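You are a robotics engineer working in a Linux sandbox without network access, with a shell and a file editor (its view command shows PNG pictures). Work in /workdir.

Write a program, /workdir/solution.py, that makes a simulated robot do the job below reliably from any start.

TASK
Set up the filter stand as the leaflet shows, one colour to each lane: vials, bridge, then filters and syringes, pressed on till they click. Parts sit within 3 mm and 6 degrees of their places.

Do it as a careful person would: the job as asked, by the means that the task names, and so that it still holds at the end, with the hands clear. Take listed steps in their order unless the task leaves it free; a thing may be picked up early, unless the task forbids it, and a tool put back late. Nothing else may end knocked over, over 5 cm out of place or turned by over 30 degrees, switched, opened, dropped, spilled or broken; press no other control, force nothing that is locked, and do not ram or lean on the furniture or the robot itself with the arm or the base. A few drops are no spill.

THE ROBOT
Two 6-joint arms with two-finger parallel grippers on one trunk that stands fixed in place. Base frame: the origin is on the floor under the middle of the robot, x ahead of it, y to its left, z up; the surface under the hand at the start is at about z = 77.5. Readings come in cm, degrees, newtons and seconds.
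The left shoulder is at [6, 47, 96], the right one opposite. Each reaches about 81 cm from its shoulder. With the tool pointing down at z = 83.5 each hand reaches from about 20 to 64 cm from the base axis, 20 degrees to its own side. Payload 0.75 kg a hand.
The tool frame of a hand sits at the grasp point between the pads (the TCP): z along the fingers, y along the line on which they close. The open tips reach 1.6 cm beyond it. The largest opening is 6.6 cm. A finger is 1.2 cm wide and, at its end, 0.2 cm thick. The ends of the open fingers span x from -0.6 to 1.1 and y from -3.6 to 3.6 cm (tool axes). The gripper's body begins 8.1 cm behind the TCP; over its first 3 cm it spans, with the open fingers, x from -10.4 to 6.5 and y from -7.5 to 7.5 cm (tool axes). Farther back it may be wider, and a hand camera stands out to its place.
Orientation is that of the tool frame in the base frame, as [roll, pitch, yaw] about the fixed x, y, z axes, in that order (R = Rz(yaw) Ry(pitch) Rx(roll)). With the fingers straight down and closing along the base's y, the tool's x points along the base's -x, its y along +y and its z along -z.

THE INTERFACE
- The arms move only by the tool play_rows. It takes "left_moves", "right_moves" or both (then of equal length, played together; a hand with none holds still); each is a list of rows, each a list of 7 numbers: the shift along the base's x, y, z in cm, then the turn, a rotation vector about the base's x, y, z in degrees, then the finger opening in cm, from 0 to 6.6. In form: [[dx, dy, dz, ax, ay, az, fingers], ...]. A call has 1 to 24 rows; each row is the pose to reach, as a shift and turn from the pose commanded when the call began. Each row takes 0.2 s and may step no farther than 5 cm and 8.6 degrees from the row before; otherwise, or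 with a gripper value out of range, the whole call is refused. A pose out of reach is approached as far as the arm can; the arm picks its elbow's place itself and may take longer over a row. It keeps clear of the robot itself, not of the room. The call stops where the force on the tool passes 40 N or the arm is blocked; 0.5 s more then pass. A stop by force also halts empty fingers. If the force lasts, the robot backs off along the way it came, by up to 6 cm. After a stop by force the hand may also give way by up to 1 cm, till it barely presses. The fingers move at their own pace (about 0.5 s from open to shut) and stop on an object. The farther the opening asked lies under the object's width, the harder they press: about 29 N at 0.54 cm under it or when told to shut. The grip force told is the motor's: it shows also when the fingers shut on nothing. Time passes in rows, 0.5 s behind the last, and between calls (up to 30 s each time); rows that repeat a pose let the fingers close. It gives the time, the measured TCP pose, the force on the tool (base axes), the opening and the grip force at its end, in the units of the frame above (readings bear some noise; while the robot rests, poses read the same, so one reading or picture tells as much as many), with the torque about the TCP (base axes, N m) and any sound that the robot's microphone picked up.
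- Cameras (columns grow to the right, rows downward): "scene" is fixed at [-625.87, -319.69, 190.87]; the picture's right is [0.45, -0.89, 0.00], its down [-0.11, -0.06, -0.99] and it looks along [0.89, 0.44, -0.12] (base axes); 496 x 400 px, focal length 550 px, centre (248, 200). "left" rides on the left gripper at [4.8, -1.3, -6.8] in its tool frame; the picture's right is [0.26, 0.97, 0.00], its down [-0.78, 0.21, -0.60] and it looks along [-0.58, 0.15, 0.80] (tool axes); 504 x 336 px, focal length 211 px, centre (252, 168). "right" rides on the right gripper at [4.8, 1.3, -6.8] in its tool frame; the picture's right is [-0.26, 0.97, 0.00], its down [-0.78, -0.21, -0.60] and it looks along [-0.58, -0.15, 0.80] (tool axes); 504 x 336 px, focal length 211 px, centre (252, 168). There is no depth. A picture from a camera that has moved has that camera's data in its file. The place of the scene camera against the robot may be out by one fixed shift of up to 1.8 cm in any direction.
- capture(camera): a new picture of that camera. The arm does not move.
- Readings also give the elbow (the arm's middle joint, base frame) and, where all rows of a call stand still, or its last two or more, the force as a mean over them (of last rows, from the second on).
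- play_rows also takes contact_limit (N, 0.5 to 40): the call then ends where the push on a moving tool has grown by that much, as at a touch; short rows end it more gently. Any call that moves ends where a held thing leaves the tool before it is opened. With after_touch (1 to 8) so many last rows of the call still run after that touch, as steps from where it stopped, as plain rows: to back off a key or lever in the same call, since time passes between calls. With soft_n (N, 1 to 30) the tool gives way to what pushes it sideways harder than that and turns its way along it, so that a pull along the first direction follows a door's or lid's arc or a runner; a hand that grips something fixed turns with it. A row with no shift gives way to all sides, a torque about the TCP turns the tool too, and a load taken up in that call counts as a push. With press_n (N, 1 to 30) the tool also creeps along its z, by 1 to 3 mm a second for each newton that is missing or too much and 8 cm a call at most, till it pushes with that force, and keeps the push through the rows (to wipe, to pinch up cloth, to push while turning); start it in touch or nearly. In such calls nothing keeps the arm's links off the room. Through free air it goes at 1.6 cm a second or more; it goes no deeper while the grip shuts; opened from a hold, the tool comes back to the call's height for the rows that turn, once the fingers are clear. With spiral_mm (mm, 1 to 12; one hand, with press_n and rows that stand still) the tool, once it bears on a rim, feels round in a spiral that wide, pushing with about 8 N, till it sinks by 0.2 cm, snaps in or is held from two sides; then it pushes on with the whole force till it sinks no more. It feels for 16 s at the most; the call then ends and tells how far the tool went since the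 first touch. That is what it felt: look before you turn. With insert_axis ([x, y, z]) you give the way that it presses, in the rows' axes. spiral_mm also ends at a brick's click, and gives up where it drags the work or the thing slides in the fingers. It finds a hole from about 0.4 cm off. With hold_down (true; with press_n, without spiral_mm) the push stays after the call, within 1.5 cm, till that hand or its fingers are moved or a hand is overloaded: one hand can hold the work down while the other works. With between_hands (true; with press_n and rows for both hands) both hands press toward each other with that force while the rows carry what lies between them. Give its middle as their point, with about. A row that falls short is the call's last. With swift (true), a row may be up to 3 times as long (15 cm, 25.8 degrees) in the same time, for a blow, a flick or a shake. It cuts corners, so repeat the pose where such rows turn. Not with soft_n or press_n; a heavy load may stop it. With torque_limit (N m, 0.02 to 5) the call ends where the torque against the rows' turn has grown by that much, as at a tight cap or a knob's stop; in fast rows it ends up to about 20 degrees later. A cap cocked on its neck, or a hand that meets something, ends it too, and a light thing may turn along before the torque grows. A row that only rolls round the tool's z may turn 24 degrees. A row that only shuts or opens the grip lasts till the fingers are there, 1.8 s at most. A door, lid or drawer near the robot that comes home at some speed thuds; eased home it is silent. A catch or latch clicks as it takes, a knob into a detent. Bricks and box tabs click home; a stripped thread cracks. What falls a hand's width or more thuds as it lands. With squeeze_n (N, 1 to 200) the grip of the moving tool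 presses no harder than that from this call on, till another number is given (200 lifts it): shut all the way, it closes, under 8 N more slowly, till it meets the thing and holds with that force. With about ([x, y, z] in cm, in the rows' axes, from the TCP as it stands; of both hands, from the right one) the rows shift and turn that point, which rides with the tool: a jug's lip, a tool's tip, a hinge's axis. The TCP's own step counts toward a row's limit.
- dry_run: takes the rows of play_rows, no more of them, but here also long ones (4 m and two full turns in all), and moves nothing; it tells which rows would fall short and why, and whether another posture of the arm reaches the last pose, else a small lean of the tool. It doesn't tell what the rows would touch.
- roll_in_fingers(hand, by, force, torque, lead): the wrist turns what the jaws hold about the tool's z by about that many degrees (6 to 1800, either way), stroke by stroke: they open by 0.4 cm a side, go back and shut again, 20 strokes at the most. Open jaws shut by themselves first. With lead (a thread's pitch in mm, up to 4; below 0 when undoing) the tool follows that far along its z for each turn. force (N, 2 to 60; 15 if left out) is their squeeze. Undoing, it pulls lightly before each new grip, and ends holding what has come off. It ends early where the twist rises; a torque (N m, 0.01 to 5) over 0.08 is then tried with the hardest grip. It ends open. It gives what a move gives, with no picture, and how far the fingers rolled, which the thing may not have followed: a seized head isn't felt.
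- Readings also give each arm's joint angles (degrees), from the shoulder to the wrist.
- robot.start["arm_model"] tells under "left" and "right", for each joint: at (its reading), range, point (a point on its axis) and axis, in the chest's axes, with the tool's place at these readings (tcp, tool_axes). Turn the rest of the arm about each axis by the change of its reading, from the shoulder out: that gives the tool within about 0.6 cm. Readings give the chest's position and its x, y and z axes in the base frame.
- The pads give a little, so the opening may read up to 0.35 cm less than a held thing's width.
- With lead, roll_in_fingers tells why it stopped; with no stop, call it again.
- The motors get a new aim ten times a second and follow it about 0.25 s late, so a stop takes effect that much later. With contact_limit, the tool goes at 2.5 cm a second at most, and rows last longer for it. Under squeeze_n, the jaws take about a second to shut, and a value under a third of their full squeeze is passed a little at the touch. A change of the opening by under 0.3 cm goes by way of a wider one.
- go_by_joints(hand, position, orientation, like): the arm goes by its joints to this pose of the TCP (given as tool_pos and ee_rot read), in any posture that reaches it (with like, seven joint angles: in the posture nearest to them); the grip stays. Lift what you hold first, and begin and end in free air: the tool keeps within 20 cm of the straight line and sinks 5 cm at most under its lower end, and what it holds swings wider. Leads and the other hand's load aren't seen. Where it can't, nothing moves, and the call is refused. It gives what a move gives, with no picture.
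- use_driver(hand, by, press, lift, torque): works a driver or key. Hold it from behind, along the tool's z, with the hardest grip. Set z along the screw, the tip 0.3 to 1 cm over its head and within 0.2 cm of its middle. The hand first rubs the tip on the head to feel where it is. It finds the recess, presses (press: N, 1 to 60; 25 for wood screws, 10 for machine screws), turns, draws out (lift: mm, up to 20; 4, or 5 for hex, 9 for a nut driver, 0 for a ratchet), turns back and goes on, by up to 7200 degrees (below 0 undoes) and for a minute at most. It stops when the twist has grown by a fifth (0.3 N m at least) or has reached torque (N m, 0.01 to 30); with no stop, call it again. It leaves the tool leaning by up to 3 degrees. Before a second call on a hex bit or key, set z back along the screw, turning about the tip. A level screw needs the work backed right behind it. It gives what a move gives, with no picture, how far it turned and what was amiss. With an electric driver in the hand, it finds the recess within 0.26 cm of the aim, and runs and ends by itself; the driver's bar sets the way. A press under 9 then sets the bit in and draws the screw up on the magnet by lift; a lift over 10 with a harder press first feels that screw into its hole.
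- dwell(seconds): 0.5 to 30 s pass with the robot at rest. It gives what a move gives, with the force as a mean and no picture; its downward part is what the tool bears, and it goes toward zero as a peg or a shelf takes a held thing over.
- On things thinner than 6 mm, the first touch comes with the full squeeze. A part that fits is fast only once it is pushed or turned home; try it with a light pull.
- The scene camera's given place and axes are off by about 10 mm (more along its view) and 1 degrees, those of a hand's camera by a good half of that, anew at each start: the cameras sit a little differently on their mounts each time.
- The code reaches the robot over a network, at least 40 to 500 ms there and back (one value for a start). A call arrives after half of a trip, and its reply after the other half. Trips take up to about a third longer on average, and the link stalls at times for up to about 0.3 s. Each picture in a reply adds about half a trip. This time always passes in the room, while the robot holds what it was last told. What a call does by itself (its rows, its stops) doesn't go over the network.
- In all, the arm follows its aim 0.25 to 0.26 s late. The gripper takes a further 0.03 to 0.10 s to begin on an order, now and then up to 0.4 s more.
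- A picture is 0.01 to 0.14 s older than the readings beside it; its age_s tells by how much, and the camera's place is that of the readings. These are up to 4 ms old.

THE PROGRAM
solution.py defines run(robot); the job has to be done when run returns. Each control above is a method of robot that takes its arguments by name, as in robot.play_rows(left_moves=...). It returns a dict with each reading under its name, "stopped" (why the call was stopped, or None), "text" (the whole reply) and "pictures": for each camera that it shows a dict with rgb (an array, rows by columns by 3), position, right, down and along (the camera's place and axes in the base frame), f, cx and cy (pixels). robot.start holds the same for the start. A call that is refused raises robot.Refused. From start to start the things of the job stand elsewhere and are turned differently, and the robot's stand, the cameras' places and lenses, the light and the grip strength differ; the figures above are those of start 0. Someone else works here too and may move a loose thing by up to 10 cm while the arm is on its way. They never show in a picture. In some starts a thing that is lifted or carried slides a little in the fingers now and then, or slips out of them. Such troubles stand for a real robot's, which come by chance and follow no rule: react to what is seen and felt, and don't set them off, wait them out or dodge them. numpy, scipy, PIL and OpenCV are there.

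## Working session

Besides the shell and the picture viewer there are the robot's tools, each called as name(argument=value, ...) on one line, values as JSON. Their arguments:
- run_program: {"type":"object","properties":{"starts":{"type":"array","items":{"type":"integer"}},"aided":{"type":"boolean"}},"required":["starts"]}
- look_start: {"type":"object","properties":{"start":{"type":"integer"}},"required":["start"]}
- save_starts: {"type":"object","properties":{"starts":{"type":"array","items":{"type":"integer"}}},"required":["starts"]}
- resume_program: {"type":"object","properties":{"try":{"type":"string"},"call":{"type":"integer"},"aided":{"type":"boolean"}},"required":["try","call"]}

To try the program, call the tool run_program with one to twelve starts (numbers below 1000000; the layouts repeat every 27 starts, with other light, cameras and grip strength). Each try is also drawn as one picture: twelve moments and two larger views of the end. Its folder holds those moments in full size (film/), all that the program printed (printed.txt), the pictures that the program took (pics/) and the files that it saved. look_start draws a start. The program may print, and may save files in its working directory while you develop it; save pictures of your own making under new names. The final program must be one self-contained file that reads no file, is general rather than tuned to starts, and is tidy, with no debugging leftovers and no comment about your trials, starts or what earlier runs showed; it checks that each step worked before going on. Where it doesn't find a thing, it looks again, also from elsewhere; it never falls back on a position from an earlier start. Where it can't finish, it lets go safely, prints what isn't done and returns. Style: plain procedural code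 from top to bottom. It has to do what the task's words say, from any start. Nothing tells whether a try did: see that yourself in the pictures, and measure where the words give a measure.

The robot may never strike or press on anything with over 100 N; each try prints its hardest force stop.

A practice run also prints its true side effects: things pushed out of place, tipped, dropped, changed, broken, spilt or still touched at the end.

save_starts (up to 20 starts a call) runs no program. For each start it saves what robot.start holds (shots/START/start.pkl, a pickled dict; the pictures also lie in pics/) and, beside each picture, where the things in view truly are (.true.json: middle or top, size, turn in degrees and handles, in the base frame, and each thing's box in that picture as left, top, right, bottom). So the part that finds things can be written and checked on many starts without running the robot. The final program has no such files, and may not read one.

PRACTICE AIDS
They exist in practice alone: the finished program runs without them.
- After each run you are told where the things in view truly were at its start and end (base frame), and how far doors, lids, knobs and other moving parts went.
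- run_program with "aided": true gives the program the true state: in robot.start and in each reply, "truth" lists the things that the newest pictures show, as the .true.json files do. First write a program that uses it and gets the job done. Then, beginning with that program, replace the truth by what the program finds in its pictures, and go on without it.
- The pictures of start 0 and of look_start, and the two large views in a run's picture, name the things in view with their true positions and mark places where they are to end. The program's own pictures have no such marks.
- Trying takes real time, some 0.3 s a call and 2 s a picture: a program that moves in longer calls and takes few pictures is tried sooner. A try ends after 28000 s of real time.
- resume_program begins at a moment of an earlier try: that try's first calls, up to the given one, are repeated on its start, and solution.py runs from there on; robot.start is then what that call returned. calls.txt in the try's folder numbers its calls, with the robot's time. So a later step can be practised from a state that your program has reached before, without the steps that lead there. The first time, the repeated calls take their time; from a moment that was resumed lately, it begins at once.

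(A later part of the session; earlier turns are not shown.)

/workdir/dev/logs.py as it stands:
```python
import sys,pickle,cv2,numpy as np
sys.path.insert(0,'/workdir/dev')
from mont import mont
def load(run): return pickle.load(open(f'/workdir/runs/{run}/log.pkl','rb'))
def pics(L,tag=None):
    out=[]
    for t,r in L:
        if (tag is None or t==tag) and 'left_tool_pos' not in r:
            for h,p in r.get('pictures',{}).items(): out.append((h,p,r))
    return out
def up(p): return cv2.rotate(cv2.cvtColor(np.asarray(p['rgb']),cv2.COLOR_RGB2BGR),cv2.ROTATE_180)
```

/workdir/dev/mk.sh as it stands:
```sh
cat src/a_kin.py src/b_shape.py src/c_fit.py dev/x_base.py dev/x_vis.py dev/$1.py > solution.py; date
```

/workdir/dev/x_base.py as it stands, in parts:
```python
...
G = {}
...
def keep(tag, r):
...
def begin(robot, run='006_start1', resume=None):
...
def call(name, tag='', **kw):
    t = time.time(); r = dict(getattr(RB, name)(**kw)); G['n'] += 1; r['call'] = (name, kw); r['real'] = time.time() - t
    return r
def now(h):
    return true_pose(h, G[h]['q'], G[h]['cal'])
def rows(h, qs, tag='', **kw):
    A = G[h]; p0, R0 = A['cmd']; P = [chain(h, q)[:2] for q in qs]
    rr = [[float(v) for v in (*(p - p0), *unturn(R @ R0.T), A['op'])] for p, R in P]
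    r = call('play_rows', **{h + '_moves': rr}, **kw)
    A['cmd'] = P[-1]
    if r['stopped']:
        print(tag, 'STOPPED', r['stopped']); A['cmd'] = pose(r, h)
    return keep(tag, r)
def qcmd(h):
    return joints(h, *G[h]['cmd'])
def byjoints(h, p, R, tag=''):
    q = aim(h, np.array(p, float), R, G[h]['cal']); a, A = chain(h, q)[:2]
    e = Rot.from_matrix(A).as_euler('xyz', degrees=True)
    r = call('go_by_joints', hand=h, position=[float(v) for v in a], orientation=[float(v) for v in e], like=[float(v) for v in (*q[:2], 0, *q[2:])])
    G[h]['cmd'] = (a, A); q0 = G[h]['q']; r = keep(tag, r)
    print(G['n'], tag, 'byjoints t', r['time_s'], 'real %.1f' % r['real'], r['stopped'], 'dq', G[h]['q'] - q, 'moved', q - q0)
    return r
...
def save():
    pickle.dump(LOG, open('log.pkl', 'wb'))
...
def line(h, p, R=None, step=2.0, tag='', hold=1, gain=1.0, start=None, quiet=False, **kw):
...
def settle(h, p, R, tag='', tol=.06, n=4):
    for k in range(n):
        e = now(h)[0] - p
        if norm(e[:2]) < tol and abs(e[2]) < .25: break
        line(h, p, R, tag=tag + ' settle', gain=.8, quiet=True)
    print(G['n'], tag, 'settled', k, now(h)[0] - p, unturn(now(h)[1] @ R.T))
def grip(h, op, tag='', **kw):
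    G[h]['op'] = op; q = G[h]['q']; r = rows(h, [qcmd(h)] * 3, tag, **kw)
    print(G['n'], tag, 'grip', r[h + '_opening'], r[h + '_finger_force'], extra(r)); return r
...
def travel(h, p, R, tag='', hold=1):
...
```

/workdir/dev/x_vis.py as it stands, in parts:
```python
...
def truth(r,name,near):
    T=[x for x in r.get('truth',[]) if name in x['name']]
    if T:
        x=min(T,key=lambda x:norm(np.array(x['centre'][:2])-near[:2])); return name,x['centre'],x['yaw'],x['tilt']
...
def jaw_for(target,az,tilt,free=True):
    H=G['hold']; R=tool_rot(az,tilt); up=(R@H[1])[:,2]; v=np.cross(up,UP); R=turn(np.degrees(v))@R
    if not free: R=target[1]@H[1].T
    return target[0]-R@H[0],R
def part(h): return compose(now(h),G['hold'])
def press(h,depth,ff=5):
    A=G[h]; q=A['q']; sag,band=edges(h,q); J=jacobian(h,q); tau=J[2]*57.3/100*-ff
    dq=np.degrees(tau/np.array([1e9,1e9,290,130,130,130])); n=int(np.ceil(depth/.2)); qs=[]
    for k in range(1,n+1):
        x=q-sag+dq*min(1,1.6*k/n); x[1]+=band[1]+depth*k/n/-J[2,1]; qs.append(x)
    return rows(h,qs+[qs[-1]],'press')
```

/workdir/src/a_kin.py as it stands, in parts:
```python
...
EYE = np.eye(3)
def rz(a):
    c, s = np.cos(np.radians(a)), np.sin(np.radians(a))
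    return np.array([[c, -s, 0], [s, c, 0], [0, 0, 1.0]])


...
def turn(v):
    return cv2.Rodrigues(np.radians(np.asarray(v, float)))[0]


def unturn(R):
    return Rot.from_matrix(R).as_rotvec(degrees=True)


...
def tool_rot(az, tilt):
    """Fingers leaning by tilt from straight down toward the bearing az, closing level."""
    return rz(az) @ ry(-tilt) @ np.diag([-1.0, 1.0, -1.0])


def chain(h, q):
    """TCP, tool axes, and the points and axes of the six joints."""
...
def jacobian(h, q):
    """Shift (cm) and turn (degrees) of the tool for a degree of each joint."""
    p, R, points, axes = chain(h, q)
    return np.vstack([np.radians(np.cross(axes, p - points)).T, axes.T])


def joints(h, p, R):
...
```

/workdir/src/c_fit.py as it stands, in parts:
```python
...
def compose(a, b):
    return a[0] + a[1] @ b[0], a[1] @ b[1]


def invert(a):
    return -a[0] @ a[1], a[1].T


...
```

resume_program(try="015_start5", call=148, aided=true)

```text
start 5: the program ran to its end; ended at 230 s after 19 calls; force stops 0; side effects: fs syringe green is still touched; picture: runs/017_start5/film.png
truly, at the start (base frame, cm): filter stand middle [45.5, -2.0, 82.5], turned -97.0 degrees; port bridge middle [32.3, -7.4, 79.3], turned -90.0 degrees; collecting vial middle [52.8, 30.3, 80.3], turned -63.0 degrees; collecting vial middle [34.7, 14.3, 80.3], turned -115.0 degrees; disc filter middle [37.8, -32.5, 79.9], turned -127.0 degrees; sample syringe middle [52.3, -45.8, 84.4], turned -97.0 degrees; disc filter middle [31.6, -40.9, 79.9], turned -127.0 degrees; sample syringe middle [52.9, -40.7, 84.4], turned -97.0 degrees; disc filter middle [40.9, -28.4, 79.9], turned -127.0 degrees; sample syringe middle [54.3, -30.4, 84.4], turned -97.0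 degrees; disc filter middle [34.7, -36.7, 79.9], turned -127.0 degrees; sample syringe middle [53.6, -35.5, 84.4], turned -97.0 degrees; filter block middle [36.2, -34.6, 78.5], turned -127.0 degrees; vial tray middle [44.0, 22.0, 78.1], turned -90.0 degrees; syringe block middle [53.3, -38.1, 79.9], turned -97.0 degrees
truly, at the end (base frame, cm): filter stand middle [45.5, -2.0, 82.5], turned -97.0 degrees; port bridge middle [45.5, -2.0, 86.4], turned -97.0 degrees; collecting vial middle [52.8, 30.3, 80.3], turned -63.0 degrees; collecting vial middle [59.8, 29.9, 80.3], turned 113.0 degrees; collecting vial middle [56.7, 24.0, 80.3], turned -174.0 degrees; collecting vial middle [44.5, -9.5, 81.0], turned -112.0 degrees; disc filter middle [37.8, -32.6, 79.9], turned -127.0 degrees; sample syringe middle [52.3, -45.8, 84.4], turned -97.0 degrees; disc filter middle [31.6, -40.9, 79.9], turned -127.0 degrees; sample syringe middle [53.0, -40.7, 84.4], turned -97.0 degrees; disc filter middle [45.2, -4.5, 88.9], turned -56.0 degrees; sample syringe middle [45.4, -4.3, 95.7], turned -74.0 degrees; disc filter middle [34.7, -36.7, 79.9], turned -127.0 degrees; sample syringe middle [53.6, -35.5, 84.4], turned -97.0 degrees; vial tray middle [44.0, 22.0, 78.1], turned -90.0 degrees; filter leaflet middle [76.2, 5.6, 90.8], turned -83.0 degrees
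], -97.0, 0) None [0.1, 1.0, 23.7] [0.11, 0.13, 0.08]
155 pull [-0.02 -0.21  2.02] ('syringe', [45.3, -4.5, 95.7], -74.0, 2) ('filter', [45.1, -4.5, 88.9], -57.0, 2) ('bridge', [45.4, -2.0, 86.4], -97.0, 0) None [-2.1, -6.9, -0.9] [0.26, -0.16, 0.26]
156 pull [-0.06 -0.22  2.45] ('syringe', [45.3, -4.5, 96.1], -74.0, 1) ('filter', [45.1, -4.5, 89.3], -56.0, 1) ('bridge', [45.4, -2.0, 86.4], -97.0, 0) None [4.7, 3.5, -6.8] [0.27, -0.08, 0.29]
157 pull [-0.09  0.02  2.92] ('syringe', [45.2, -4.4, 96.6], -74.0, 2) ('filter', [45.0, -4.3, 89.8], -56.0, 2) ('bridge', [45.4, -2.0, 86.4], -97.0, 0) None [0.8, -0.4, -6.2] [0.2, -0.05, 0.24]
158 pull [ 0.03 -0.18  3.5 ] ('syringe', [45.3, -4.5, 97.2], -74.0, 1) ('filter', [45.2, -4.5, 90.4], -56.0, 1) ('bridge', [45.4, -2.0, 86.4], -97.0, 0) None [4.3, 5.9, -3.5] [-0.05, 0.08, -0.12]
159 pull [-0.07  0.11  5.22] ('syringe', [45.2, -4.3, 98.9], -74.0, 2) ('filter', [45.0, -4.3, 92.1], -56.0, 2) ('bridge', [45.4, -2.0, 86.4], -97.0, 0) None [0.3, -0.7, -6.6] [0.16, -0.07, 0.24]
160  settled 0 [ 0.03 -0.05 -0.24] [-0.01 -0.02 -0.25]
161 press 0.6 [-0.09 -0.22  2.29] ('syringe', [45.3, -4.5, 95.9], -74.0, 1) ('filter', [45.1, -4.5, 89.2], -57.0, 1) ('bridge', [45.4, -2.0, 86.4], -97.0, 0) None [0.1, -1.8, 3.2] [-0.02, 0.01, -0.13]
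162 press 0.6 [-0.07 -0.25  2.02] ('syringe', [45.3, -4.5, 95.7], -74.0, 2) ('filter', [45.1, -4.5, 88.9], -57.0, 2) ('bridge', [45.4, -2.0, 86.4], -97.0, 0) None [-2.9, -2.5, 6.9] [-0.12, 0.08, -0.17]
163 press 0.6 [-0.04 -0.24  2.01] ('syringe', [45.3, -4.5, 95.7], -74.0, 1) ('filter', [45.1, -4.5, 88.9], -57.0, 1) ('bridge', [45.4, -2.0, 86.4], -97.0, 0) None [-2.8, -6.3, 7.6] [0.04, 0.02, 0.09]
164 press 1.0 [ 0.01 -0.25  2.01] ('syringe', [45.3, -4.5, 95.7], -74.0, 2) ('filter', [45.2, -4.5, 88.9], -57.0, 2) ('bridge', [45.4, -2.1, 86.4], -97.0, 0) None [-2.2, -0.9, 11.4] [-0.11, 0.15, -0.21]
165 press 1.4 [ 0.08 -0.26  1.99] ('syringe', [45.4, -4.4, 95.7], -74.0, 2) ('filter', [45.2, -4.5, 88.9], -57.0, 2) ('bridge', [45.4, -2.0, 86.4], -97.0, 0) None [-2.2, -0.7, 13.7] [-0.14, 0.15, -0.22]
166 press 1.8 [ 0.12 -0.25  1.99] ('syringe', [45.4, -4.4, 95.7], -74.0, 2) ('filter', [45.2, -4.5, 88.9], -57.0, 1) ('bridge', [45.5, -2.0, 86.4], -97.0, 0) None [-3.5, -5.9, 12.6] [0.16, -0.11, 0.16]
167 press 2.4 [ 0.2  -0.25  1.98] ('syringe', [45.4, -4.3, 95.7], -74.0, 2) ('filter', [45.2, -4.5, 88.9], -56.0, 2) ('bridge', [45.5, -2.0, 86.4], -97.0, 0) None [0.2, 2.5, 20.5] [-0.07, 0.14, -0.15]
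```

```bash
cd /workdir && head -7 runs/017*/printed.txt | cut -c1-260; grep -c . runs/017*/printed.txt; grep -n "snap\|pop" runs/017*/printed.txt | cut -c1-100
```

```text
149 press 0.6 [-0.04 -0.08  2.13] ('syringe', [45.2, -4.4, 95.7], -73.0, 1) ('filter', [45.2, -4.4, 88.9], -55.0, 1) ('bridge', [45.5, -2.0, 86.4], -97.0, 0) None [-0.5, -0.1, 9.4] [-0.14, 0.0, -0.15]
150 press 1.0 [-0.02 -0.09  2.14] ('syringe', [45.2, -4.4, 95.7], -72.0, 1) ('filter', [45.2, -4.4, 88.9], -55.0, 1) ('bridge', [45.5, -2.0, 86.4], -97.0, 0) None [-2.3, -1.7, 9.5] [-0.12, 0.0, -0.19]
151 press 1.4 [ 0.04 -0.11  2.13] ('syringe', [45.3, -4.3, 95.7], -72.0, 1) ('filter', [45.2, -4.4, 88.9], -55.0, 1) ('bridge', [45.5, -2.0, 86.4], -97.0, 0) None [-3.1, -4.5, 12.8] [0.13, 0.14, 0.17]
152 press 1.8 [ 0.11 -0.14  2.11] ('syringe', [45.3, -4.3, 95.7], -72.0, 1) ('filter', [45.2, -4.4, 88.9], -55.0, 1) ('bridge', [45.5, -2.0, 86.4], -97.0, 0) None [-2.3, -4.4, 13.9] [0.16, -0.14, 0.25]
153 press 2.4 [ 0.15 -0.21  2.09] ('syringe', [45.3, -4.4, 95.7], -73.0, 1) ('filter', [45.2, -4.4, 88.9], -55.0, 1) ('bridge', [45.5, -2.0, 86.4], -97.0, 0) None [-0.1, 2.9, 16.4] [0.1, 0.19, -0.06]
154 press 3.0 [ 0.17 -0.22  2.04] ('syringe', [45.4, -4.4, 95.6], -73.0, 1) ('filter', [45.2, -4.4, 88.9], -55.0, 1) ('bridge', [45.5, -2.0, 86.4], -97.0, 0) None [0.1, 1.0, 23.7] [0.11, 0.13, 0.08]
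155 pull [-0.02 -0.21  2.02] ('syringe', [45.3, -4.5, 95.7], -74.0, 2) ('filter', [45.1, -4.5, 88.9], -57.0, 2) ('bridge', [45.4, -2.0, 86.4], -97.0, 0) None [-2.1, -6.9, -0.9] [0.26, -0.16, 0.26]
19
```

```bash
cd /workdir && cat > dev/x9.py <<'EOF'
def run(robot):
    begin(robot,resume=('012_start5',98))
    try:
        h='right'; B=G['B']; p,R=now(h)
        def tell(t,r): print(G['n'],t,compose(invert(B),part(h))[0],*[truth(r,k,p)[1:] for k in('disc','bridge','stand')],r.get('heard'),r[h+'_wrist_force'],r[h+'_wrist_torque'])
        for dz in (0,.3,.7,1.2):
            tell('pull',line(h,p+[0,0,dz],R,.3,quiet=True))
        tell('down',line(h,p,R,.3,quiet=True)); tell('press',press(h,.8,4))
        for a in (2,4,6,8,11,14):
            R1=turn(R[:,0]*0+rz(35)@[a,0,0])@R; c=part(h)[0]; p1=B[0]+B[1]@[2.6,-.05,3.0]-R1@G['hold'][0]
            r=line(h,p1,R1,.3,quiet=True); tell('roll %d'%a,r)
            if r.get('heard'): break
        tell('back',line(h,p,R,.3,quiet=True)); tell('press',press(h,1,4))
        for dz in (0,.3,.7,1.2):
            tell('pull',line(h,p+[0,0,dz],R,.3,quiet=True))
        settle(h,p+[0,0,1.],R); tell('press',press(h,2,4)); tell('press',press(h,1.5,6))
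    finally:
        save()
EOF
sh dev/mk.sh x9
```

```text
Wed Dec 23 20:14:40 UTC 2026
```

resume_program(try="012_start5", call=98, aided=true)

```text
start 5: the program ran to its end; ended at 167 s after 24 calls; force stops 0; side effects: fs filter green is still touched; picture: runs/018_start5/film.png
truly, at the start (base frame, cm): filter stand middle [45.5, -2.0, 82.5], turned -97.0 degrees; port bridge middle [32.3, -7.4, 79.3], turned -90.0 degrees; collecting vial middle [52.8, 30.3, 80.3], turned -63.0 degrees; collecting vial middle [34.7, 14.3, 80.3], turned -115.0 degrees; disc filter middle [37.8, -32.5, 79.9], turned -127.0 degrees; sample syringe middle [52.3, -45.8, 84.4], turned -97.0 degrees; disc filter middle [31.6, -40.9, 79.9], turned -127.0 degrees; sample syringe middle [52.9, -40.7, 84.4], turned -97.0 degrees; disc filter middle [40.9, -28.4, 79.9], turned -127.0 degrees; sample syringe middle [54.3, -30.4, 84.4], turned -97.0 degrees; disc filter middle [34.7, -36.7, 79.9], turned -127.0 degrees; sample syringe middle [53.6, -35.5, 84.4], turned -97.0 degrees; filter block middle [36.2, -34.6, 78.5], turned -127.0 degrees; vial tray middle [44.0, 22.0, 78.1], turned -90.0 degrees; syringe block middle [53.3, -38.1, 79.9], turned -97.0 degrees
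truly, at the end (base frame, cm): filter stand middle [45.5, -2.0, 82.5], turned -97.0 degrees; port bridge middle [45.5, -2.0, 86.4], turned -97.0 degrees; collecting vial middle [44.5, -9.5, 81.0], turned -112.0 degrees; disc filter middle [37.8, -32.6, 79.9], turned -127.0 degrees; disc filter middle [31.6, -40.9, 79.9], turned -127.0 degrees; disc filter middle [45.0, -4.5, 88.9], turned -56.0 degrees; disc filter middle [34.7, -36.7, 79.9], turned -127.0 degrees; vial tray middle [44.0, 22.0, 78.1], turned -90.0 degrees; filter leaflet middle [76.2, 5.6, 90.8], turned -83.0 degrees; filter block middle [36.3, -34.6, 78.5], turned -127.0 degrees; syringe block middle [53.3, -38.1, 79.9], turned -97.0 degrees
56.0, 2) ([45.5, -2.0, 86.4], -97.0, 2) ([45.5, -2.0, 82.5], -97.0, 0) None [-1.0, -2.6, 11.7] [-0.05, 0.38, -0.05]
105 roll 2 [ 2.64 -0.13  3.04] ([45.2, -4.5, 88.9], -55.0, 0) ([45.5, -2.0, 86.4], -97.0, 0) ([45.5, -2.0, 82.5], -97.0, 0) None [10.9, 13.5, 0.0] [-0.43, 0.11, -0.09]
106 roll 4 [ 2.69 -0.08  3.14] ([45.2, -4.6, 89.0], -55.0, 2) ([45.5, -2.1, 86.5], -97.0, 2) ([45.5, -2.0, 82.5], -97.0, 0) None [11.6, 13.7, -2.3] [-0.46, 0.0, -0.05]
107 roll 6 [ 2.62 -0.03  3.17] ([45.3, -4.6, 89.0], -55.0, 4) ([45.5, -2.0, 86.5], -97.0, 3) ([45.5, -2.0, 82.5], -97.0, 0) None [-8.3, -5.3, 2.1] [-0.71, -0.15, -0.05]
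108 roll 8 [ 2.54 -0.05  3.03] ([45.3, -4.5, 88.9], -54.0, 4) ([45.5, -2.0, 86.4], -97.0, 3) ([45.5, -2.0, 82.5], -97.0, 0) None [7.4, 10.2, 4.6] [-0.7, -0.1, -0.04]
109 roll 11 [ 2.51 -0.09  3.07] ([45.3, -4.5, 88.9], -54.0, 4) ([45.5, -2.0, 86.4], -97.0, 3) ([45.5, -2.0, 82.5], -97.0, 0) None [14.1, 17.3, -3.0] [-0.61, -0.24, 0.04]
110 roll 14 [ 2.45 -0.14  3.08] ([45.3, -4.5, 88.9], -54.0, 4) ([45.5, -2.0, 86.4], -97.0, 3) ([45.5, -2.0, 82.5], -97.0, 0) None [4.5, 8.6, -0.9] [-0.11, -0.62, -0.02]
111 back [ 2.63 -0.25  2.79] ([45.0, -4.5, 88.9], -56.0, 3) ([45.5, -2.0, 86.4], -97.0, 3) ([45.5, -2.0, 82.5], -97.0, 0) None [-8.2, -11.9, -1.3] [0.61, 0.17, 0.06]
112 press [ 2.64 -0.21  2.77] ([45.0, -4.5, 88.9], -56.0, 3) ([45.5, -2.0, 86.4], -97.0, 3) ([45.5, -2.0, 82.5], -97.0, 0) None [0.3, 0.4, 13.4] [-0.12, 0.46, -0.14]
113 pull [ 2.64 -0.25  2.79] ([45.0, -4.5, 89.0], -56.0, 3) ([45.5, -2.0, 86.5], -97.0, 3) ([45.5, -2.0, 82.5], -97.0, 0) None [-7.0, -11.4, 0.1] [0.62, 0.13, 0.06]
114 pull [ 2.57 -0.23  2.94] ([45.1, -4.4, 89.1], -55.0, 3) ([45.5, -2.0, 86.6], -97.0, 3) ([45.5, -2.0, 82.5], -97.0, 0) None [1.4, 6.5, -6.3] [-0.24, 0.31, -0.07]
115 pull [ 2.56 -0.23  3.27] ([45.1, -4.4, 89.5], -55.0, 3) ([45.5, -2.0, 86.9], -97.0, 3) ([45.5, -2.0, 82.5], -97.0, 0) None [5.0, 9.8, -7.3] [0.12, 0.04, 0.0]
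116 pull [ 2.62 -0.28  3.76] ([45.0, -4.5, 89.9], -55.0, 3) ([45.4, -2.0, 87.4], -97.0, 3) ([45.5, -2.0, 82.5], -97.0, 0) None [1.0, 3.1, -9.1] [0.27, -0.11, 0.08]
120  settled 3 [-0.18  0.06 -0.25] [-0.18  0.31 -0.13]
121 press [ 2.67 -0.25  2.77] ([45.0, -4.5, 88.9], -56.0, 3) ([45.5, -2.0, 86.4], -97.0, 3) ([45.5, -2.0, 82.5], -97.0, 0) None [-4.9, -6.2, 7.4] [0.51, -0.04, 0.15]
122 press [ 2.66 -0.23  2.77] ([45.0, -4.5, 88.9], -56.0, 3) ([45.5, -2.0, 86.4], -97.0, 3) ([45.5, -2.0, 82.5], -97.0, 0) None [-5.1, -5.8, 13.3] [0.24, 0.1, 0.07]
```

```bash
cd /workdir && cat > dev/x9.py <<'EOF'
def run(robot):
    begin(robot,resume=('015_start5',138))
    try:
        h='right'; B=G['B']; F=G['F']; p,R=now(h)
        def tell(t,r): print(G['n'],t,(part(h)[0]-F[0])@rz(25),*[truth(r,k,p)[1:] for k in('sample','disc','bridge')],r.get('heard'),r[h+'_wrist_force'])
        o=rz(25)@[-.03,-.03,0]
        p,R=jaw_for((F[0]+o+[0,0,3.1],EYE),25,50); line(h,p+[0,0,.6],R,1,quiet=True); line(h,p,R,.4,quiet=True); settle(h,p,R,tol=.04,n=6)
        for k in range(8):
            r=press(h,.25 if k<5 else .25*(k-3),1); tell('press',r)
            if r.get('heard'): break
        p,R=now(h)
        for dz in (0,.3,.7):
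            tell('pull',line(h,p+[0,0,dz],R,.3,quiet=True))
    finally:
        save()
EOF
sh dev/mk.sh x9; grep -n . runs/015*/calls.txt | sed -n 134,140p
```

```text
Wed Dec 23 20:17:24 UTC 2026
134:134 177.5 s play_rows
135:135 180.1 s play_rows
136:136 180.2 s capture
137:137 181.6 s play_rows
138:138 181.7 s capture
139:139 182.8 s play_rows
140:140 184.4 s play_rows
```

resume_program(try="015_start5", call=138, aided=true)

```text
start 5: the program ran to its end; ended at 194 s after 11 calls; force stops 0; side effects: fs syringe green is still touched; picture: runs/019_start5/film.png
truly, at the start (base frame, cm): filter stand middle [45.5, -2.0, 82.5], turned -97.0 degrees; port bridge middle [32.3, -7.4, 79.3], turned -90.0 degrees; collecting vial middle [52.8, 30.3, 80.3], turned -63.0 degrees; collecting vial middle [34.7, 14.3, 80.3], turned -115.0 degrees; disc filter middle [37.8, -32.5, 79.9], turned -127.0 degrees; sample syringe middle [52.3, -45.8, 84.4], turned -97.0 degrees; disc filter middle [31.6, -40.9, 79.9], turned -127.0 degrees; sample syringe middle [52.9, -40.7, 84.4], turned -97.0 degrees; disc filter middle [40.9, -28.4, 79.9], turned -127.0 degrees; sample syringe middle [54.3, -30.4, 84.4], turned -97.0 degrees; disc filter middle [34.7, -36.7, 79.9], turned -127.0 degrees; sample syringe middle [53.6, -35.5, 84.4], turned -97.0 degrees; filter block middle [36.2, -34.6, 78.5], turned -127.0 degrees; vial tray middle [44.0, 22.0, 78.1], turned -90.0 degrees; syringe block middle [53.3, -38.1, 79.9], turned -97.0 degrees
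truly, at the end (base frame, cm): filter stand middle [45.5, -2.0, 82.5], turned -97.0 degrees; port bridge middle [45.4, -2.1, 86.6], turned -97.0 degrees; collecting vial middle [52.8, 30.3, 80.3], turned -63.0 degrees; collecting vial middle [59.8, 29.9, 80.3], turned 113.0 degrees; collecting vial middle [56.7, 24.0, 80.3], turned -174.0 degrees; collecting vial middle [44.5, -9.5, 81.0], turned -112.0 degrees; disc filter middle [37.8, -32.6, 79.9], turned -127.0 degrees; disc filter middle [31.6, -40.9, 79.9], turned -127.0 degrees; disc filter middle [45.1, -4.5, 89.1], turned -55.0 degrees; sample syringe middle [45.1, -4.5, 95.9], turned -73.0 degrees; disc filter middle [34.7, -36.7, 79.9], turned -127.0 degrees; vial tray middle [44.0, 22.0, 78.1], turned -90.0 degrees; filter leaflet middle [76.2, 5.6, 90.8], turned -83.0 degrees; filter block middle [36.3, -34.6, 78.5], turned -127.0 degrees; syringe block middle [53.3, -38.1, 79.9], turned -97.0 degrees
142  settled 2 [ 0.02 -0.03 -0.11] [-0.17  0.02  0.07]
143 press [-0.11 -0.04  2.76] ([45.2, -4.5, 96.3], -72.0, 1) ([45.2, -4.5, 88.9], -55.0, 0) ([45.5, -2.0, 86.4], -97.0, 0) None [-1.8, -4.4, 2.5]
144 press [-0.05 -0.1   2.65] ([45.2, -4.5, 96.2], -72.0, 1) ([45.2, -4.5, 88.9], -55.0, 0) ([45.5, -2.0, 86.4], -97.0, 0) None [-0.8, 0.1, 4.1]
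145 press [-0.02 -0.15  2.38] ([45.2, -4.5, 95.9], -73.0, 1) ([45.2, -4.5, 88.9], -55.0, 0) ([45.5, -2.0, 86.4], -97.0, 0) None [-0.7, 2.2, 5.5]
146 press [-0.12 -0.12  2.16] ([45.2, -4.5, 95.7], -72.0, 1) ([45.1, -4.5, 88.9], -55.0, 0) ([45.4, -2.0, 86.4], -97.0, 0) snap [-4.1, -7.5, 1.5]
147 pull [-0.12 -0.11  2.16] ([45.2, -4.5, 95.7], -72.0, 1) ([45.1, -4.5, 88.9], -55.0, 0) ([45.4, -2.0, 86.4], -97.0, 0) None [-4.6, -8.5, 1.6]
148 pull [-0.1  -0.08  2.33] ([45.2, -4.5, 95.9], -73.0, 0) ([45.2, -4.5, 89.1], -55.0, 1) ([45.5, -2.0, 86.6], -97.0, 1) None [2.5, 2.1, -6.4]
149 pull [-0.26 -0.09  2.39] ([45.1, -4.5, 95.9], -73.0, 0) ([45.1, -4.5, 89.1], -55.0, 0) ([45.4, -2.1, 86.6], -97.0, 0) None [1.8, 2.2, -8.9]
```

```bash
cd /workdir && cat > dev/x9.py <<'EOF'
def run(robot):
    begin(robot,resume=('019_start5',146))
    try:
        h='right'; B=G['B']; F=G['F']; p,R=now(h)
        def tell(t,r): print(G['n'],t,(part(h)[0]-F[0])@rz(25),*[truth(r,k,p)[1:] for k in('sample','disc','bridge','stand')],r.get('heard'),r[h+'_wrist_force']); return r.get('heard')
        for d in (.15,.3,.45,.6,.8,1.1,1.5):
            if tell('side %.2f'%d,line(h,p+B[1]@[d,0,0],R,.15,quiet=True)): break
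        tell('back',line(h,p+[0,0,.2],R,.3,quiet=True))
        tell('lift',line(h,p+[0,0,9],R,1,quiet=True))
        line(h,p+[0,0,2],R,1,quiet=True); line(h,p+[0,0,1.1],R,.4,quiet=True); settle(h,p+[0,0,1.1],R)
        for k in range(8):
            if tell('press',press(h,.3 if k<5 else .3*(k-3),1)): return
        tell('open',grip(h,4.3)); p,R=now(h); line(h,p-rz(25)@[4,0,0],R)
        R=tool_rot(15,62); c=F[0]+[0,0,1.7]-R@[.25,0,.5]
        line(h,c-rz(15)@[4,0,-.5],R); line(h,c,R,.7); settle(h,c,R); tell('grip',grip(h,0)); c=now(h)[0]
        if tell('press',press(h,.8,3)): return
        if tell('up',line(h,c+[0,0,1.2],R,.4)): return
        for k in range(6):
            if tell('press',press(h,.3 if k<4 else .3*(k-2),1)): return
    finally:
        save()
EOF
sh dev/mk.sh x9
```

```text
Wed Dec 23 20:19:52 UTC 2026
```

resume_program(try="019_start5", call=146, aided=true)

```text
start 5: the program ran to its end; ended at 205 s after 10 calls; force stops 0; side effects: fs syringe green is still touched; picture: runs/020_start5/film.png
truly, at the start (base frame, cm): filter stand middle [45.5, -2.0, 82.5], turned -97.0 degrees; port bridge middle [32.3, -7.4, 79.3], turned -90.0 degrees; collecting vial middle [52.8, 30.3, 80.3], turned -63.0 degrees; collecting vial middle [34.7, 14.3, 80.3], turned -115.0 degrees; disc filter middle [37.8, -32.5, 79.9], turned -127.0 degrees; sample syringe middle [52.3, -45.8, 84.4], turned -97.0 degrees; disc filter middle [31.6, -40.9, 79.9], turned -127.0 degrees; sample syringe middle [52.9, -40.7, 84.4], turned -97.0 degrees; disc filter middle [40.9, -28.4, 79.9], turned -127.0 degrees; sample syringe middle [54.3, -30.4, 84.4], turned -97.0 degrees; disc filter middle [34.7, -36.7, 79.9], turned -127.0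 degrees; sample syringe middle [53.6, -35.5, 84.4], turned -97.0 degrees; filter block middle [36.2, -34.6, 78.5], turned -127.0 degrees; vial tray middle [44.0, 22.0, 78.1], turned -90.0 degrees; syringe block middle [53.3, -38.1, 79.9], turned -97.0 degrees
truly, at the end (base frame, cm): filter stand middle [45.5, -2.0, 82.5], turned -97.0 degrees; port bridge middle [45.4, -2.1, 86.4], turned -97.0 degrees; collecting vial middle [52.8, 30.3, 80.3], turned -63.0 degrees; collecting vial middle [59.8, 29.9, 80.3], turned 113.0 degrees; collecting vial middle [56.7, 24.0, 80.3], turned -174.0 degrees; collecting vial middle [44.5, -9.5, 81.0], turned -112.0 degrees; disc filter middle [37.8, -32.6, 79.9], turned -127.0 degrees; sample syringe middle [52.3, -45.8, 84.4], turned -97.0 degrees; disc filter middle [31.6, -40.9, 79.9], turned -127.0 degrees; sample syringe middle [53.0, -40.7, 84.4], turned -97.0 degrees; disc filter middle [45.2, -4.6, 88.9], turned -56.0 degrees; sample syringe middle [45.2, -4.5, 95.7], turned -73.0 degrees; disc filter middle [34.7, -36.7, 79.9], turned -127.0 degrees; sample syringe middle [53.6, -35.5, 84.4], turned -97.0 degrees; vial tray middle [44.0, 22.0, 78.1], turned -90.0 degrees; filter leaflet middle [76.2, 5.6, 90.8], turned -83.0 degrees
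147 side 0.15 [-0.2  -0.2   2.17] ([45.1, -4.6, 95.7], -73.0, 0) ([45.1, -4.6, 88.9], -55.0, 0) ([45.4, -2.1, 86.4], -97.0, 0) ([45.5, -2.0, 82.5], -97.0, 0) pop [6.5, 12.8, -2.5]
148 back [-0.15 -0.13  2.27] ([45.2, -4.5, 95.8], -73.0, 0) ([45.2, -4.5, 89.0], -55.0, 0) ([45.4, -2.1, 86.4], -97.0, 0) ([45.5, -2.0, 82.5], -97.0, 0) None [-5.4, -10.8, 0.6]
149 lift [-0.27  0.09 11.27] ([45.0, -4.5, 104.8], -73.0, 0) ([45.0, -4.5, 98.1], -55.0, 0) ([45.4, -2.1, 86.4], -97.0, 0) ([45.5, -2.0, 82.5], -97.0, 0) None [0.9, 0.7, -6.4]
153  settled 2 [-0.03 -0.02 -0.2 ] [-0.06  0.16  0.11]
154 press [-0.23 -0.16  2.64] ([45.1, -4.6, 96.2], -73.0, 1) ([45.1, -4.6, 89.4], -55.0, 0) ([45.4, -2.1, 86.4], -97.0, 0) ([45.5, -2.0, 82.5], -97.0, 0) None [-4.2, -7.5, -0.3]
155 press [-0.19 -0.21  2.26] ([45.2, -4.6, 95.8], -73.0, 1) ([45.2, -4.6, 89.0], -56.0, 1) ([45.4, -2.1, 86.4], -97.0, 0) ([45.5, -2.0, 82.5], -97.0, 0) None [-2.1, -2.4, 4.2]
156 press [-0.2  -0.19  2.16] ([45.2, -4.5, 95.7], -73.0, 0) ([45.2, -4.6, 88.9], -56.0, 0) ([45.4, -2.1, 86.4], -97.0, 0) ([45.5, -2.0, 82.5], -97.0, 0) snap [-4.3, -5.7, 4.0]
```

```bash
cd /workdir && head -20 runs/020*/printed.txt | cut -c1-230
```

```text
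147 side 0.15 [-0.2  -0.2   2.17] ([45.1, -4.6, 95.7], -73.0, 0) ([45.1, -4.6, 88.9], -55.0, 0) ([45.4, -2.1, 86.4], -97.0, 0) ([45.5, -2.0, 82.5], -97.0, 0) pop [6.5, 12.8, -2.5]
148 back [-0.15 -0.13  2.27] ([45.2, -4.5, 95.8], -73.0, 0) ([45.2, -4.5, 89.0], -55.0, 0) ([45.4, -2.1, 86.4], -97.0, 0) ([45.5, -2.0, 82.5], -97.0, 0) None [-5.4, -10.8, 0.6]
149 lift [-0.27  0.09 11.27] ([45.0, -4.5, 104.8], -73.0, 0) ([45.0, -4.5, 98.1], -55.0, 0) ([45.4, -2.1, 86.4], -97.0, 0) ([45.5, -2.0, 82.5], -97.0, 0) None [0.9, 0.7, -6.4]
153  settled 2 [-0.03 -0.02 -0.2 ] [-0.06  0.16  0.11]
154 press [-0.23 -0.16  2.64] ([45.1, -4.6, 96.2], -73.0, 1) ([45.1, -4.6, 89.4], -55.0, 0) ([45.4, -2.1, 86.4], -97.0, 0) ([45.5, -2.0, 82.5], -97.0, 0) None [-4.2, -7.5, -0.3]
155 press [-0.19 -0.21  2.26] ([45.2, -4.6, 95.8], -73.0, 1) ([45.2, -4.6, 89.0], -56.0, 1) ([45.4, -2.1, 86.4], -97.0, 0) ([45.5, -2.0, 82.5], -97.0, 0) None [-2.1, -2.4, 4.2]
156 press [-0.2  -0.19  2.16] ([45.2, -4.5, 95.7], -73.0, 0) ([45.2, -4.6, 88.9], -56.0, 0) ([45.4, -2.1, 86.4], -97.0, 0) ([45.5, -2.0, 82.5], -97.0, 0) snap [-4.3, -5.7, 4.0]
```

```bash
cd /workdir/dev && cat > stiff.py <<'EOF'
from v_base import *
import matplotlib
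EOF
cat > stiff.py <<'EOF'
from v_base import *
np.set_printoptions(precision=2, suppress=True, linewidth=220)
def pose(r, h):
    return np.array(r[h + '_tool_pos'], float), Rot.from_euler('xyz', r[h + '_ee_rot'], degrees=True).as_matrix()
for run in ('019_start5','015_start5'):
    L=load(run); h='right'; last=None
    for t,r in L:
        if 'left_tool_pos' not in r: continue
        qq=joints(h,*pose(r,h)); qc=joints(h,*r['G'][h]['cmd']); J=jacobian(h,qq); J[:3]*=57.3/100
        tau=J.T@np.r_[r[h+'_wrist_force'],r[h+'_wrist_torque']]
        if last is not None: print(r['G']['n'],'dqc',qc-last[1],'dq',qq-last[0],'q-qc',qq-qc,'tau',tau)
        last=qq,qc
EOF
python3 stiff.py | cut -c1-220
```

```text
139 dqc [-0.75 -0.12  1.4  -0.43 -0.82  0.26] dq [-0.35 -0.23  1.08 -0.96 -0.61  0.9 ] q-qc [ 0.18  2.15  0.51 -0.18  0.04  0.44] tau [ 1.52  2.51 -1.41 -0.12 -1.47 -0.05]
140 dqc [ 0.09  2.64 -0.38 -1.27 -0.64  1.47] dq [-0.08  0.77 -0.2  -0.5  -0.49  0.49] q-qc [ 0.    0.27  0.69  0.59  0.18 -0.54] tau [-0.29 -0.55  2.6   0.36  1.52 -0.01]
141 dqc [ 0.27 -1.74  0.81  0.05  0.33 -0.05] dq [ 0.06 -0.02  0.31 -0.22  0.14  0.33] q-qc [-0.2   1.99  0.19  0.32 -0.   -0.16] tau [ 0.77  1.47 -1.74 -0.26 -1.28 -0.06]
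142 dqc [ 0.   -0.44 -0.72 -0.   -0.28 -0.21] dq [ 0.01  0.04 -0.17 -0.14 -0.11 -0.16] q-qc [-0.2   2.46  0.74  0.18  0.17 -0.11] tau [-0.2   3.34  1.99  0.41  0.28  0.07]
143 dqc [-0.2   2.53  0.47  0.21  0.19 -0.11] dq [ 0.05  0.19 -0.    0.24  0.06 -0.18] q-qc [ 0.05  0.13  0.27  0.21  0.04 -0.18] tau [-0.69 -1.61 -0.   -0.13  0.37 -0.04]
144 dqc [ 0.05  0.19 -0.    0.24  0.06 -0.18] dq [-0.06  0.16 -0.03 -0.25 -0.03  0.23] q-qc [-0.06  0.1   0.24 -0.28 -0.05  0.23] tau [ 0.25 -2.33 -1.54 -0.16 -0.13  0.08]
145 dqc [-0.06  0.16 -0.03 -0.25 -0.03  0.23] dq [-0.02  0.28  0.06 -0.38 -0.07  0.45] q-qc [-0.02  0.22  0.33 -0.42 -0.1   0.45] tau [ 0.94 -2.99 -2.41 -0.32 -0.41  0.01]
146 dqc [-0.02  0.28  0.06 -0.38 -0.08  0.45] dq [ 0.05  0.15  0.08  0.22 -0.02 -0.28] q-qc [ 0.05  0.09  0.35  0.18 -0.04 -0.28] tau [-0.85 -1.16  1.25  0.13  0.78  0.04]
147 dqc [-0.   -0.1   0.    0.01 -0.   -0.04] dq [-0.06 -0.01 -0.05  0.39 -0.07 -0.41] q-qc [-0.02  0.18  0.3   0.56 -0.11 -0.65] tau [-0.98 -1.22  1.49  0.09  0.94 -0.01]
148 dqc [ 0.25 -2.66 -0.7   1.07  0.52 -1.23] dq [ 0.08  0.04 -0.51  0.66  0.63 -0.66] q-qc [-0.18  2.88  0.48  0.16 -0.01 -0.08] tau [-0.13  3.6   1.7   0.34 -0.2   0.02]
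149 dqc [-0.09 -0.31 -0.15  0.83  0.42 -0.96] dq [ 0.01 -0.16 -0.08  1.05  0.34 -1.17] q-qc [-0.08  3.03  0.55  0.37 -0.1  -0.29] tau [ 0.31  4.84  2.59  0.42 -0.26 -0.04]
124 dqc [0. 0. 0. 0. 0. 0.] dq [ 0.04  0.05 -0.01  0.09  0.06 -0.11] q-qc [-0.16  0.46  0.11 -0.26  0.05  0.77] tau [-0.13 -1.62 -1.05 -0.15  0.04  0.06]
125 dqc [-0.   -2.92 -1.57  2.03  1.36 -1.87] dq [ 0.08 -0.37 -1.57  2.57  1.63 -2.86] q-qc [-0.08  3.01  0.11  0.27  0.32 -0.23] tau [ 0.3   2.94  0.66  0.19 -0.38  0.01]
126 dqc [-0.32 -9.28 16.48 -8.44 -4.51  9.37] dq [ -0.09 -10.02  16.43  -8.85  -4.57   9.89] q-qc [ 0.15  2.28  0.06 -0.14  0.26  0.29] tau [ 1.36  1.5  -2.33 -0.26 -1.34  0.02]
128 dqc [  0.89  11.24 -15.94   9.04   4.38  -9.58] dq [  0.47   9.26 -15.32   9.43   3.88 -10.15] q-qc [-0.27  0.31  0.68  0.24 -0.23 -0.28] tau [-1.21  0.1   2.98  0.42  1.43  0.03]
129 dqc [ 0.    0.74  1.78 -2.55 -1.57  2.88] dq [ 0.11  0.92  1.04 -2.95 -0.99  3.24] q-qc [-0.15  0.49 -0.07 -0.16  0.35  0.08] tau [ 0.6  -2.09 -1.7  -0.2  -0.18  0.03]
130 dqc [-0.2  -2.19 -0.29  0.45  0.05 -0.45] dq [ 0.07  0.02 -0.03  0.67 -0.18 -0.13] q-qc [0.12 2.7  0.19 0.06 0.12 0.4 ] tau [ 1.05  2.9  -0.15  0.02 -1.13 -0.07]
131 dqc [-0.16  0.   -0.01 -0.4   0.37  0.  ] dq [-0.22 -0.42  0.42 -0.65 -0.17 -0.21] q-qc [ 0.05  2.28  0.62 -0.19 -0.42  0.19] tau [ 0.94  2.48 -0.9  -0.07 -1.35 -0.02]
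132 dqc [ 0.32  1.85 -0.51  0.4   0.03  0.09] dq [ 0.01  0.02 -0.23  0.76  0.23 -0.21] q-qc [-0.25  0.45  0.9   0.17 -0.23 -0.11] tau [-0.67  0.18  2.97  0.43  1.2  -0.01]
133 dqc [ 0.    0.1   0.   -0.4  -0.    0.31] dq [ 0.01  0.01 -0.   -0.21 -0.03  0.2 ] q-qc [-0.24  0.36  0.9   0.35 -0.26 -0.22] tau [-1.61  0.54  2.7   0.3   1.26 -0.  ]
134 dqc [ 0. -0.  0.  0.  0. -0.] dq [-0.04  0.06 -0.13  0.19 -0.09 -0.21] q-qc [-0.28  0.43  0.77  0.54 -0.34 -0.43] tau [-0.86 -0.37  2.18  0.3   1.11  0.01]
135 dqc [-0.28  2.02  0.82  0.7  -0.23 -0.43] dq [-0.01  0.46 -0.13 -0.67 -0.05  0.23] q-qc [-0.01 -1.13 -0.18 -0.84 -0.16  0.23] tau [-0.41 -5.78 -1.8  -0.45  0.35 -0.07]
137 dqc [ 0.32 -4.58 -1.35  0.79  0.81 -1.23] dq [ 0.09 -1.21 -0.28  1.91  0.75 -1.59] q-qc [-0.23  2.24  0.89  0.29 -0.21 -0.13] tau [-0.39  3.91  2.7   0.42  0.2  -0.02]
139 dqc [ 0.09 -0.47  0.3  -1.39  0.1   1.07] dq [ 0.12 -0.41  0.01 -1.17  0.24  0.86] q-qc [-0.2   2.3   0.6   0.51 -0.08 -0.34] tau [-0.42  1.96 -0.46 -0.01 -0.77  0.05]
140 dqc [-0.02  3.18  1.58 -2.14 -1.53  2.48] dq [ 0.02  1.23  1.08 -2.74 -1.43  3.03] q-qc [-0.16  0.35  0.09 -0.09  0.02  0.21] tau [-0.09 -1.96 -1.56 -0.19  0.03  0.08]
141 dqc [-0.12 -2.18 -0.81  0.45  0.45 -0.45] dq [-0.02 -0.06 -0.    0.52  0.02 -0.62] q-qc [-0.06  2.48  0.9  -0.02 -0.4   0.04] tau [ 0.08  3.61  2.29  0.35 -0.05 -0.06]
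142 dqc [-0.04  0.   -0.   -0.4   0.    0.4 ] dq [ 0.04 -0.12 -0.18  0.26  0.45 -0.27] q-qc [ 0.02  2.36  0.72  0.64  0.05 -0.63] tau [-0.03  2.81  1.81  0.34 -0.05  0.01]
143 dqc [-0.15  0.39  0.   -0.   -0.4   0.  ] dq [ 0.02  0.01 -0.2  -0.41  0.23  0.55] q-qc [ 0.19  1.97  0.52  0.22  0.68 -0.07] tau [ 0.1   2.    0.9   0.25 -0.04  0.05]
144 dqc [-0.03  0.15  0.72 -0.   -0.   -0.4 ] dq [-0.17 -0.11  0.57 -0.36 -0.8   0.23] q-qc [ 0.05  1.72  0.37 -0.14 -0.11  0.55] tau [ 1.09  0.79 -1.98 -0.24 -1.06 -0.01]
145 dqc [ 0.32  1.4  -0.72  0.4   0.4   0.  ] dq [ 0.1   0.01 -0.11  0.25  0.31 -0.03] q-qc [-0.17  0.33  0.98 -0.29 -0.21  0.53] tau [-1.76  0.29  3.04  0.37  1.48 -0.  ]
146 dqc [-0.17  1.92  1.03 -0.13 -0.11  0.53] dq [-0.13  0.92  0.14 -0.62 -0.09  0.01] q-qc [-0.13 -0.67  0.09 -0.79 -0.19  0.01] tau [-0.9  -4.68 -1.09 -0.4   0.7  -0.06]
```

```bash
cd /workdir && cat > dev/x9.py <<'EOF'
def run(robot):
    begin(robot,'006_start5')
    try:
        h='right'; R=tool_rot(25,50); p=np.array([44,-4,98.]); travel('left',[25,40,106],tool_rot(0,10))
        byjoints(h,p+[0,0,2],R); line(h,p,R,.5); q0=qcmd(h); p0=now(h)
        def tell(t): print(G['n'],t,'%.1f'%G['r']['time_s'],'q-q0',G[h]['q']-q0,'dp',(now(h)[0]-p0[0])@rz(48),'dR',unturn(now(h)[1]@p0[1].T)@rz(48))
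        for k in range(4): rows(h,[q0]); tell('same')
        for k in range(2): keep('',call('dwell',seconds=1.)); tell('dwell')
        for k in range(2): rows(h,[q0]*8); tell('same8')
        for k in range(6): rows(h,[q0+[0,.1*(k+1),0,0,0,0]]); tell('sh %.1f'%(.1*k+.1))
        for k in range(6): rows(h,[q0+[0,.6,0,0,.1*(k+1),0]]); tell('j4 %.1f'%(.1*k+.1))
        for k in range(6): rows(h,[q0+[.1*(k+1),.6,0,0,.6,0]]); tell('j0 %.1f'%(.1*k+.1))
        for k in range(6):
            q=q0+[.6,.6+.1*k,0,0,.6,0]; a,A=chain(h,q)[:2]; e=Rot.from_matrix(A).as_euler('xyz',degrees=True)
            r=call('go_by_joints',hand=h,position=[float(v) for v in a],orientation=[float(v) for v in e],like=[float(v) for v in(*q[:2],0,*q[2:])]); G[h]['cmd']=(a,A); keep('',r); tell('gbj %.1f real %.1f'%(.6+.1*k,r['real']))
        r=rows(h,[q+[0,2*k,0,0,0,0] for k in range(1,5)],contact_limit=.5); print(r['stopped']); tell('stop'); 
        r=call('play_rows',right_moves=[[0,0,0,0,0,0,6.6]]*2); keep('',r); tell('after stop')
    finally:
        save()
EOF
sh dev/mk.sh x9
```

```text
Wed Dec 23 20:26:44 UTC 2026
```

run_program(starts=[5], aided=true)

```text
start 5: the program ran to its end; ended at 38 s after 37 calls; force stops 0; side effects: none; picture: runs/021_start5/film.png
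truly, at the start (base frame, cm): filter stand middle [45.5, -2.0, 82.5], turned -97.0 degrees; port bridge middle [32.3, -7.4, 79.3], turned -90.0 degrees; collecting vial middle [52.8, 30.3, 80.3], turned -63.0 degrees; collecting vial middle [34.7, 14.3, 80.3], turned -115.0 degrees; disc filter middle [37.8, -32.5, 79.9], turned -127.0 degrees; sample syringe middle [52.3, -45.8, 84.4], turned -97.0 degrees; disc filter middle [31.6, -40.9, 79.9], turned -127.0 degrees; sample syringe middle [52.9, -40.7, 84.4], turned -97.0 degrees; disc filter middle [40.9, -28.4, 79.9], turned -127.0 degrees; sample syringe middle [54.3, -30.4, 84.4], turned -97.0 degrees; disc filter middle [34.7, -36.7, 79.9], turned -127.0 degrees; sample syringe middle [53.6, -35.5, 84.4], turned -97.0 degrees; filter block middle [36.2, -34.6, 78.5], turned -127.0 degrees; vial tray middle [44.0, 22.0, 78.1], turned -90.0 degrees; syringe block middle [53.3, -38.1, 79.9], turned -97.0 degrees
truly, at the end (base frame, cm): filter stand middle [45.5, -2.0, 82.5], turned -97.0 degrees; port bridge middle [32.3, -7.4, 79.3], turned -90.0 degrees; collecting vial middle [52.8, 30.3, 80.3], turned -63.0 degrees; collecting vial middle [59.8, 29.9, 80.3], turned 113.0 degrees; collecting vial middle [56.7, 24.0, 80.3], turned -174.0 degrees; collecting vial middle [34.7, 14.3, 80.3], turned -115.0 degrees; disc filter middle [37.8, -32.5, 79.9], turned -127.0 degrees; disc filter middle [40.9, -28.4, 79.9], turned -127.0 degrees; sample syringe middle [54.3, -30.4, 84.4], turned -97.0 degrees; vial tray middle [44.0, 22.0, 78.1], turned -90.0 degrees; filter leaflet middle [76.2, 5.6, 90.8], turned -83.0 degrees; filter block middle [36.2, -34.6, 78.5], turned -127.0 degrees; syringe block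 middle [53.3, -38.1, 79.9], turned -97.0 degrees
7 -0.05  0.22] dp [-0.05  0.08 -0.63] dR [-0.23  0.31  0.53]
18 j4 0.1 22.9 q-q0 [-0.08  0.75  0.49 -0.37 -0.05  0.27] dp [-0.07  0.08 -0.65] dR [-0.29  0.33  0.55]
19 j4 0.2 23.7 q-q0 [-0.1   0.78  0.43 -0.15 -0.01  0.05] dp [-0.07  0.08 -0.67] dR [-0.25  0.43  0.57]
20 j4 0.3 24.5 q-q0 [-0.1   0.8   0.45 -0.19 -0.03  0.1 ] dp [-0.07  0.08 -0.69] dR [-0.26  0.42  0.56]
21 j4 0.4 25.3 q-q0 [-0.1   0.8   0.49 -0.24 -0.05  0.16] dp [-0.08  0.07 -0.71] dR [-0.26  0.42  0.56]
22 j4 0.5 26.1 q-q0 [-0.04  0.99  0.45 -0.4   0.45  0.67] dp [-0.15 -0.01 -0.9 ] dR [-0.27  0.69 -0.01]
23 j4 0.6 26.9 q-q0 [-0.03  0.99  0.48 -0.45  0.44  0.74] dp [-0.16 -0.01 -0.92] dR [-0.27  0.69 -0.02]
24 j0 0.1 27.6 q-q0 [-0.04  0.99  0.49 -0.25  0.45  0.62] dp [-0.18  0.01 -0.95] dR [-0.18  0.77 -0.03]
25 j0 0.2 28.4 q-q0 [-0.02  1.01  0.47 -0.23  0.39  0.55] dp [-0.16  0.05 -0.95] dR [-0.18  0.76  0.07]
26 j0 0.3 29.2 q-q0 [0.05 1.07 0.45 0.21 0.49 0.02] dp [-0.2   0.14 -1.06] dR [-0.19  1.08  0.24]
27 j0 0.4 30.0 q-q0 [0.14 1.   0.51 0.25 0.46 0.04] dp [-0.23  0.23 -1.04] dR [-0.13  1.06  0.32]
28 j0 0.5 30.8 q-q0 [0.4  1.09 0.39 0.31 0.75 0.  ] dp [-0.25  0.44 -1.08] dR [-0.22  1.22  0.38]
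29 j0 0.6 31.6 q-q0 [0.43 1.07 0.44 0.09 0.67 0.11] dp [-0.24  0.47 -1.06] dR [-0.31  1.13  0.49]
30 gbj 0.6 real 0.5 32.4 q-q0 [0.45 1.08 0.44 0.07 0.67 0.15] dp [-0.24  0.48 -1.07] dR [-0.31  1.13  0.49]
31 gbj 0.7 real 0.5 33.1 q-q0 [0.47 1.07 0.38 0.13 0.74 0.01] dp [-0.23  0.49 -1.03] dR [-0.37  1.16  0.52]
32 gbj 0.8 real 0.5 33.9 q-q0 [ 0.44  1.06  0.43 -0.02  0.57  0.15] dp [-0.21  0.49 -1.02] dR [-0.34  1.03  0.58]
33 gbj 0.9 real 1.1 34.7 q-q0 [ 0.46  1.07  0.46 -0.43  0.49  0.55] dp [-0.17  0.48 -0.99] dR [-0.41  0.84  0.56]
34 gbj 1.0 real 0.5 35.5 q-q0 [ 0.47  1.33  0.41  0.54  0.86 -0.26] dp [-0.3   0.51 -1.37] dR [-0.27  1.66  0.47]
35 gbj 1.1 real 0.6 36.3 q-q0 [ 0.48  1.4   0.37  0.14  0.74 -0.07] dp [-0.22  0.51 -1.34] dR [-0.46  1.49  0.59]
 STOPPED stopped in row 1 (right hand): the force on the tool changed by as much as was asked; the commanded pose now lies on the row's line, as far along as the tool got
stopped in row 1 (right hand): the force on the tool changed by as much as was asked; the commanded pose now lies on the row's line, as far along as the tool got
36 stop 37.1 q-q0 [ 0.52  1.45  0.31  1.21  0.83 -1.4 ] dp [-0.3   0.65 -1.5 ] dR [-0.44  2.1   1.03]
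37 after stop 38.1 q-q0 [ 0.54  1.45  0.28  1.15  0.94 -1.35] dp [-0.31  0.63 -1.49] dR [-0.5   2.13  0.96]
```

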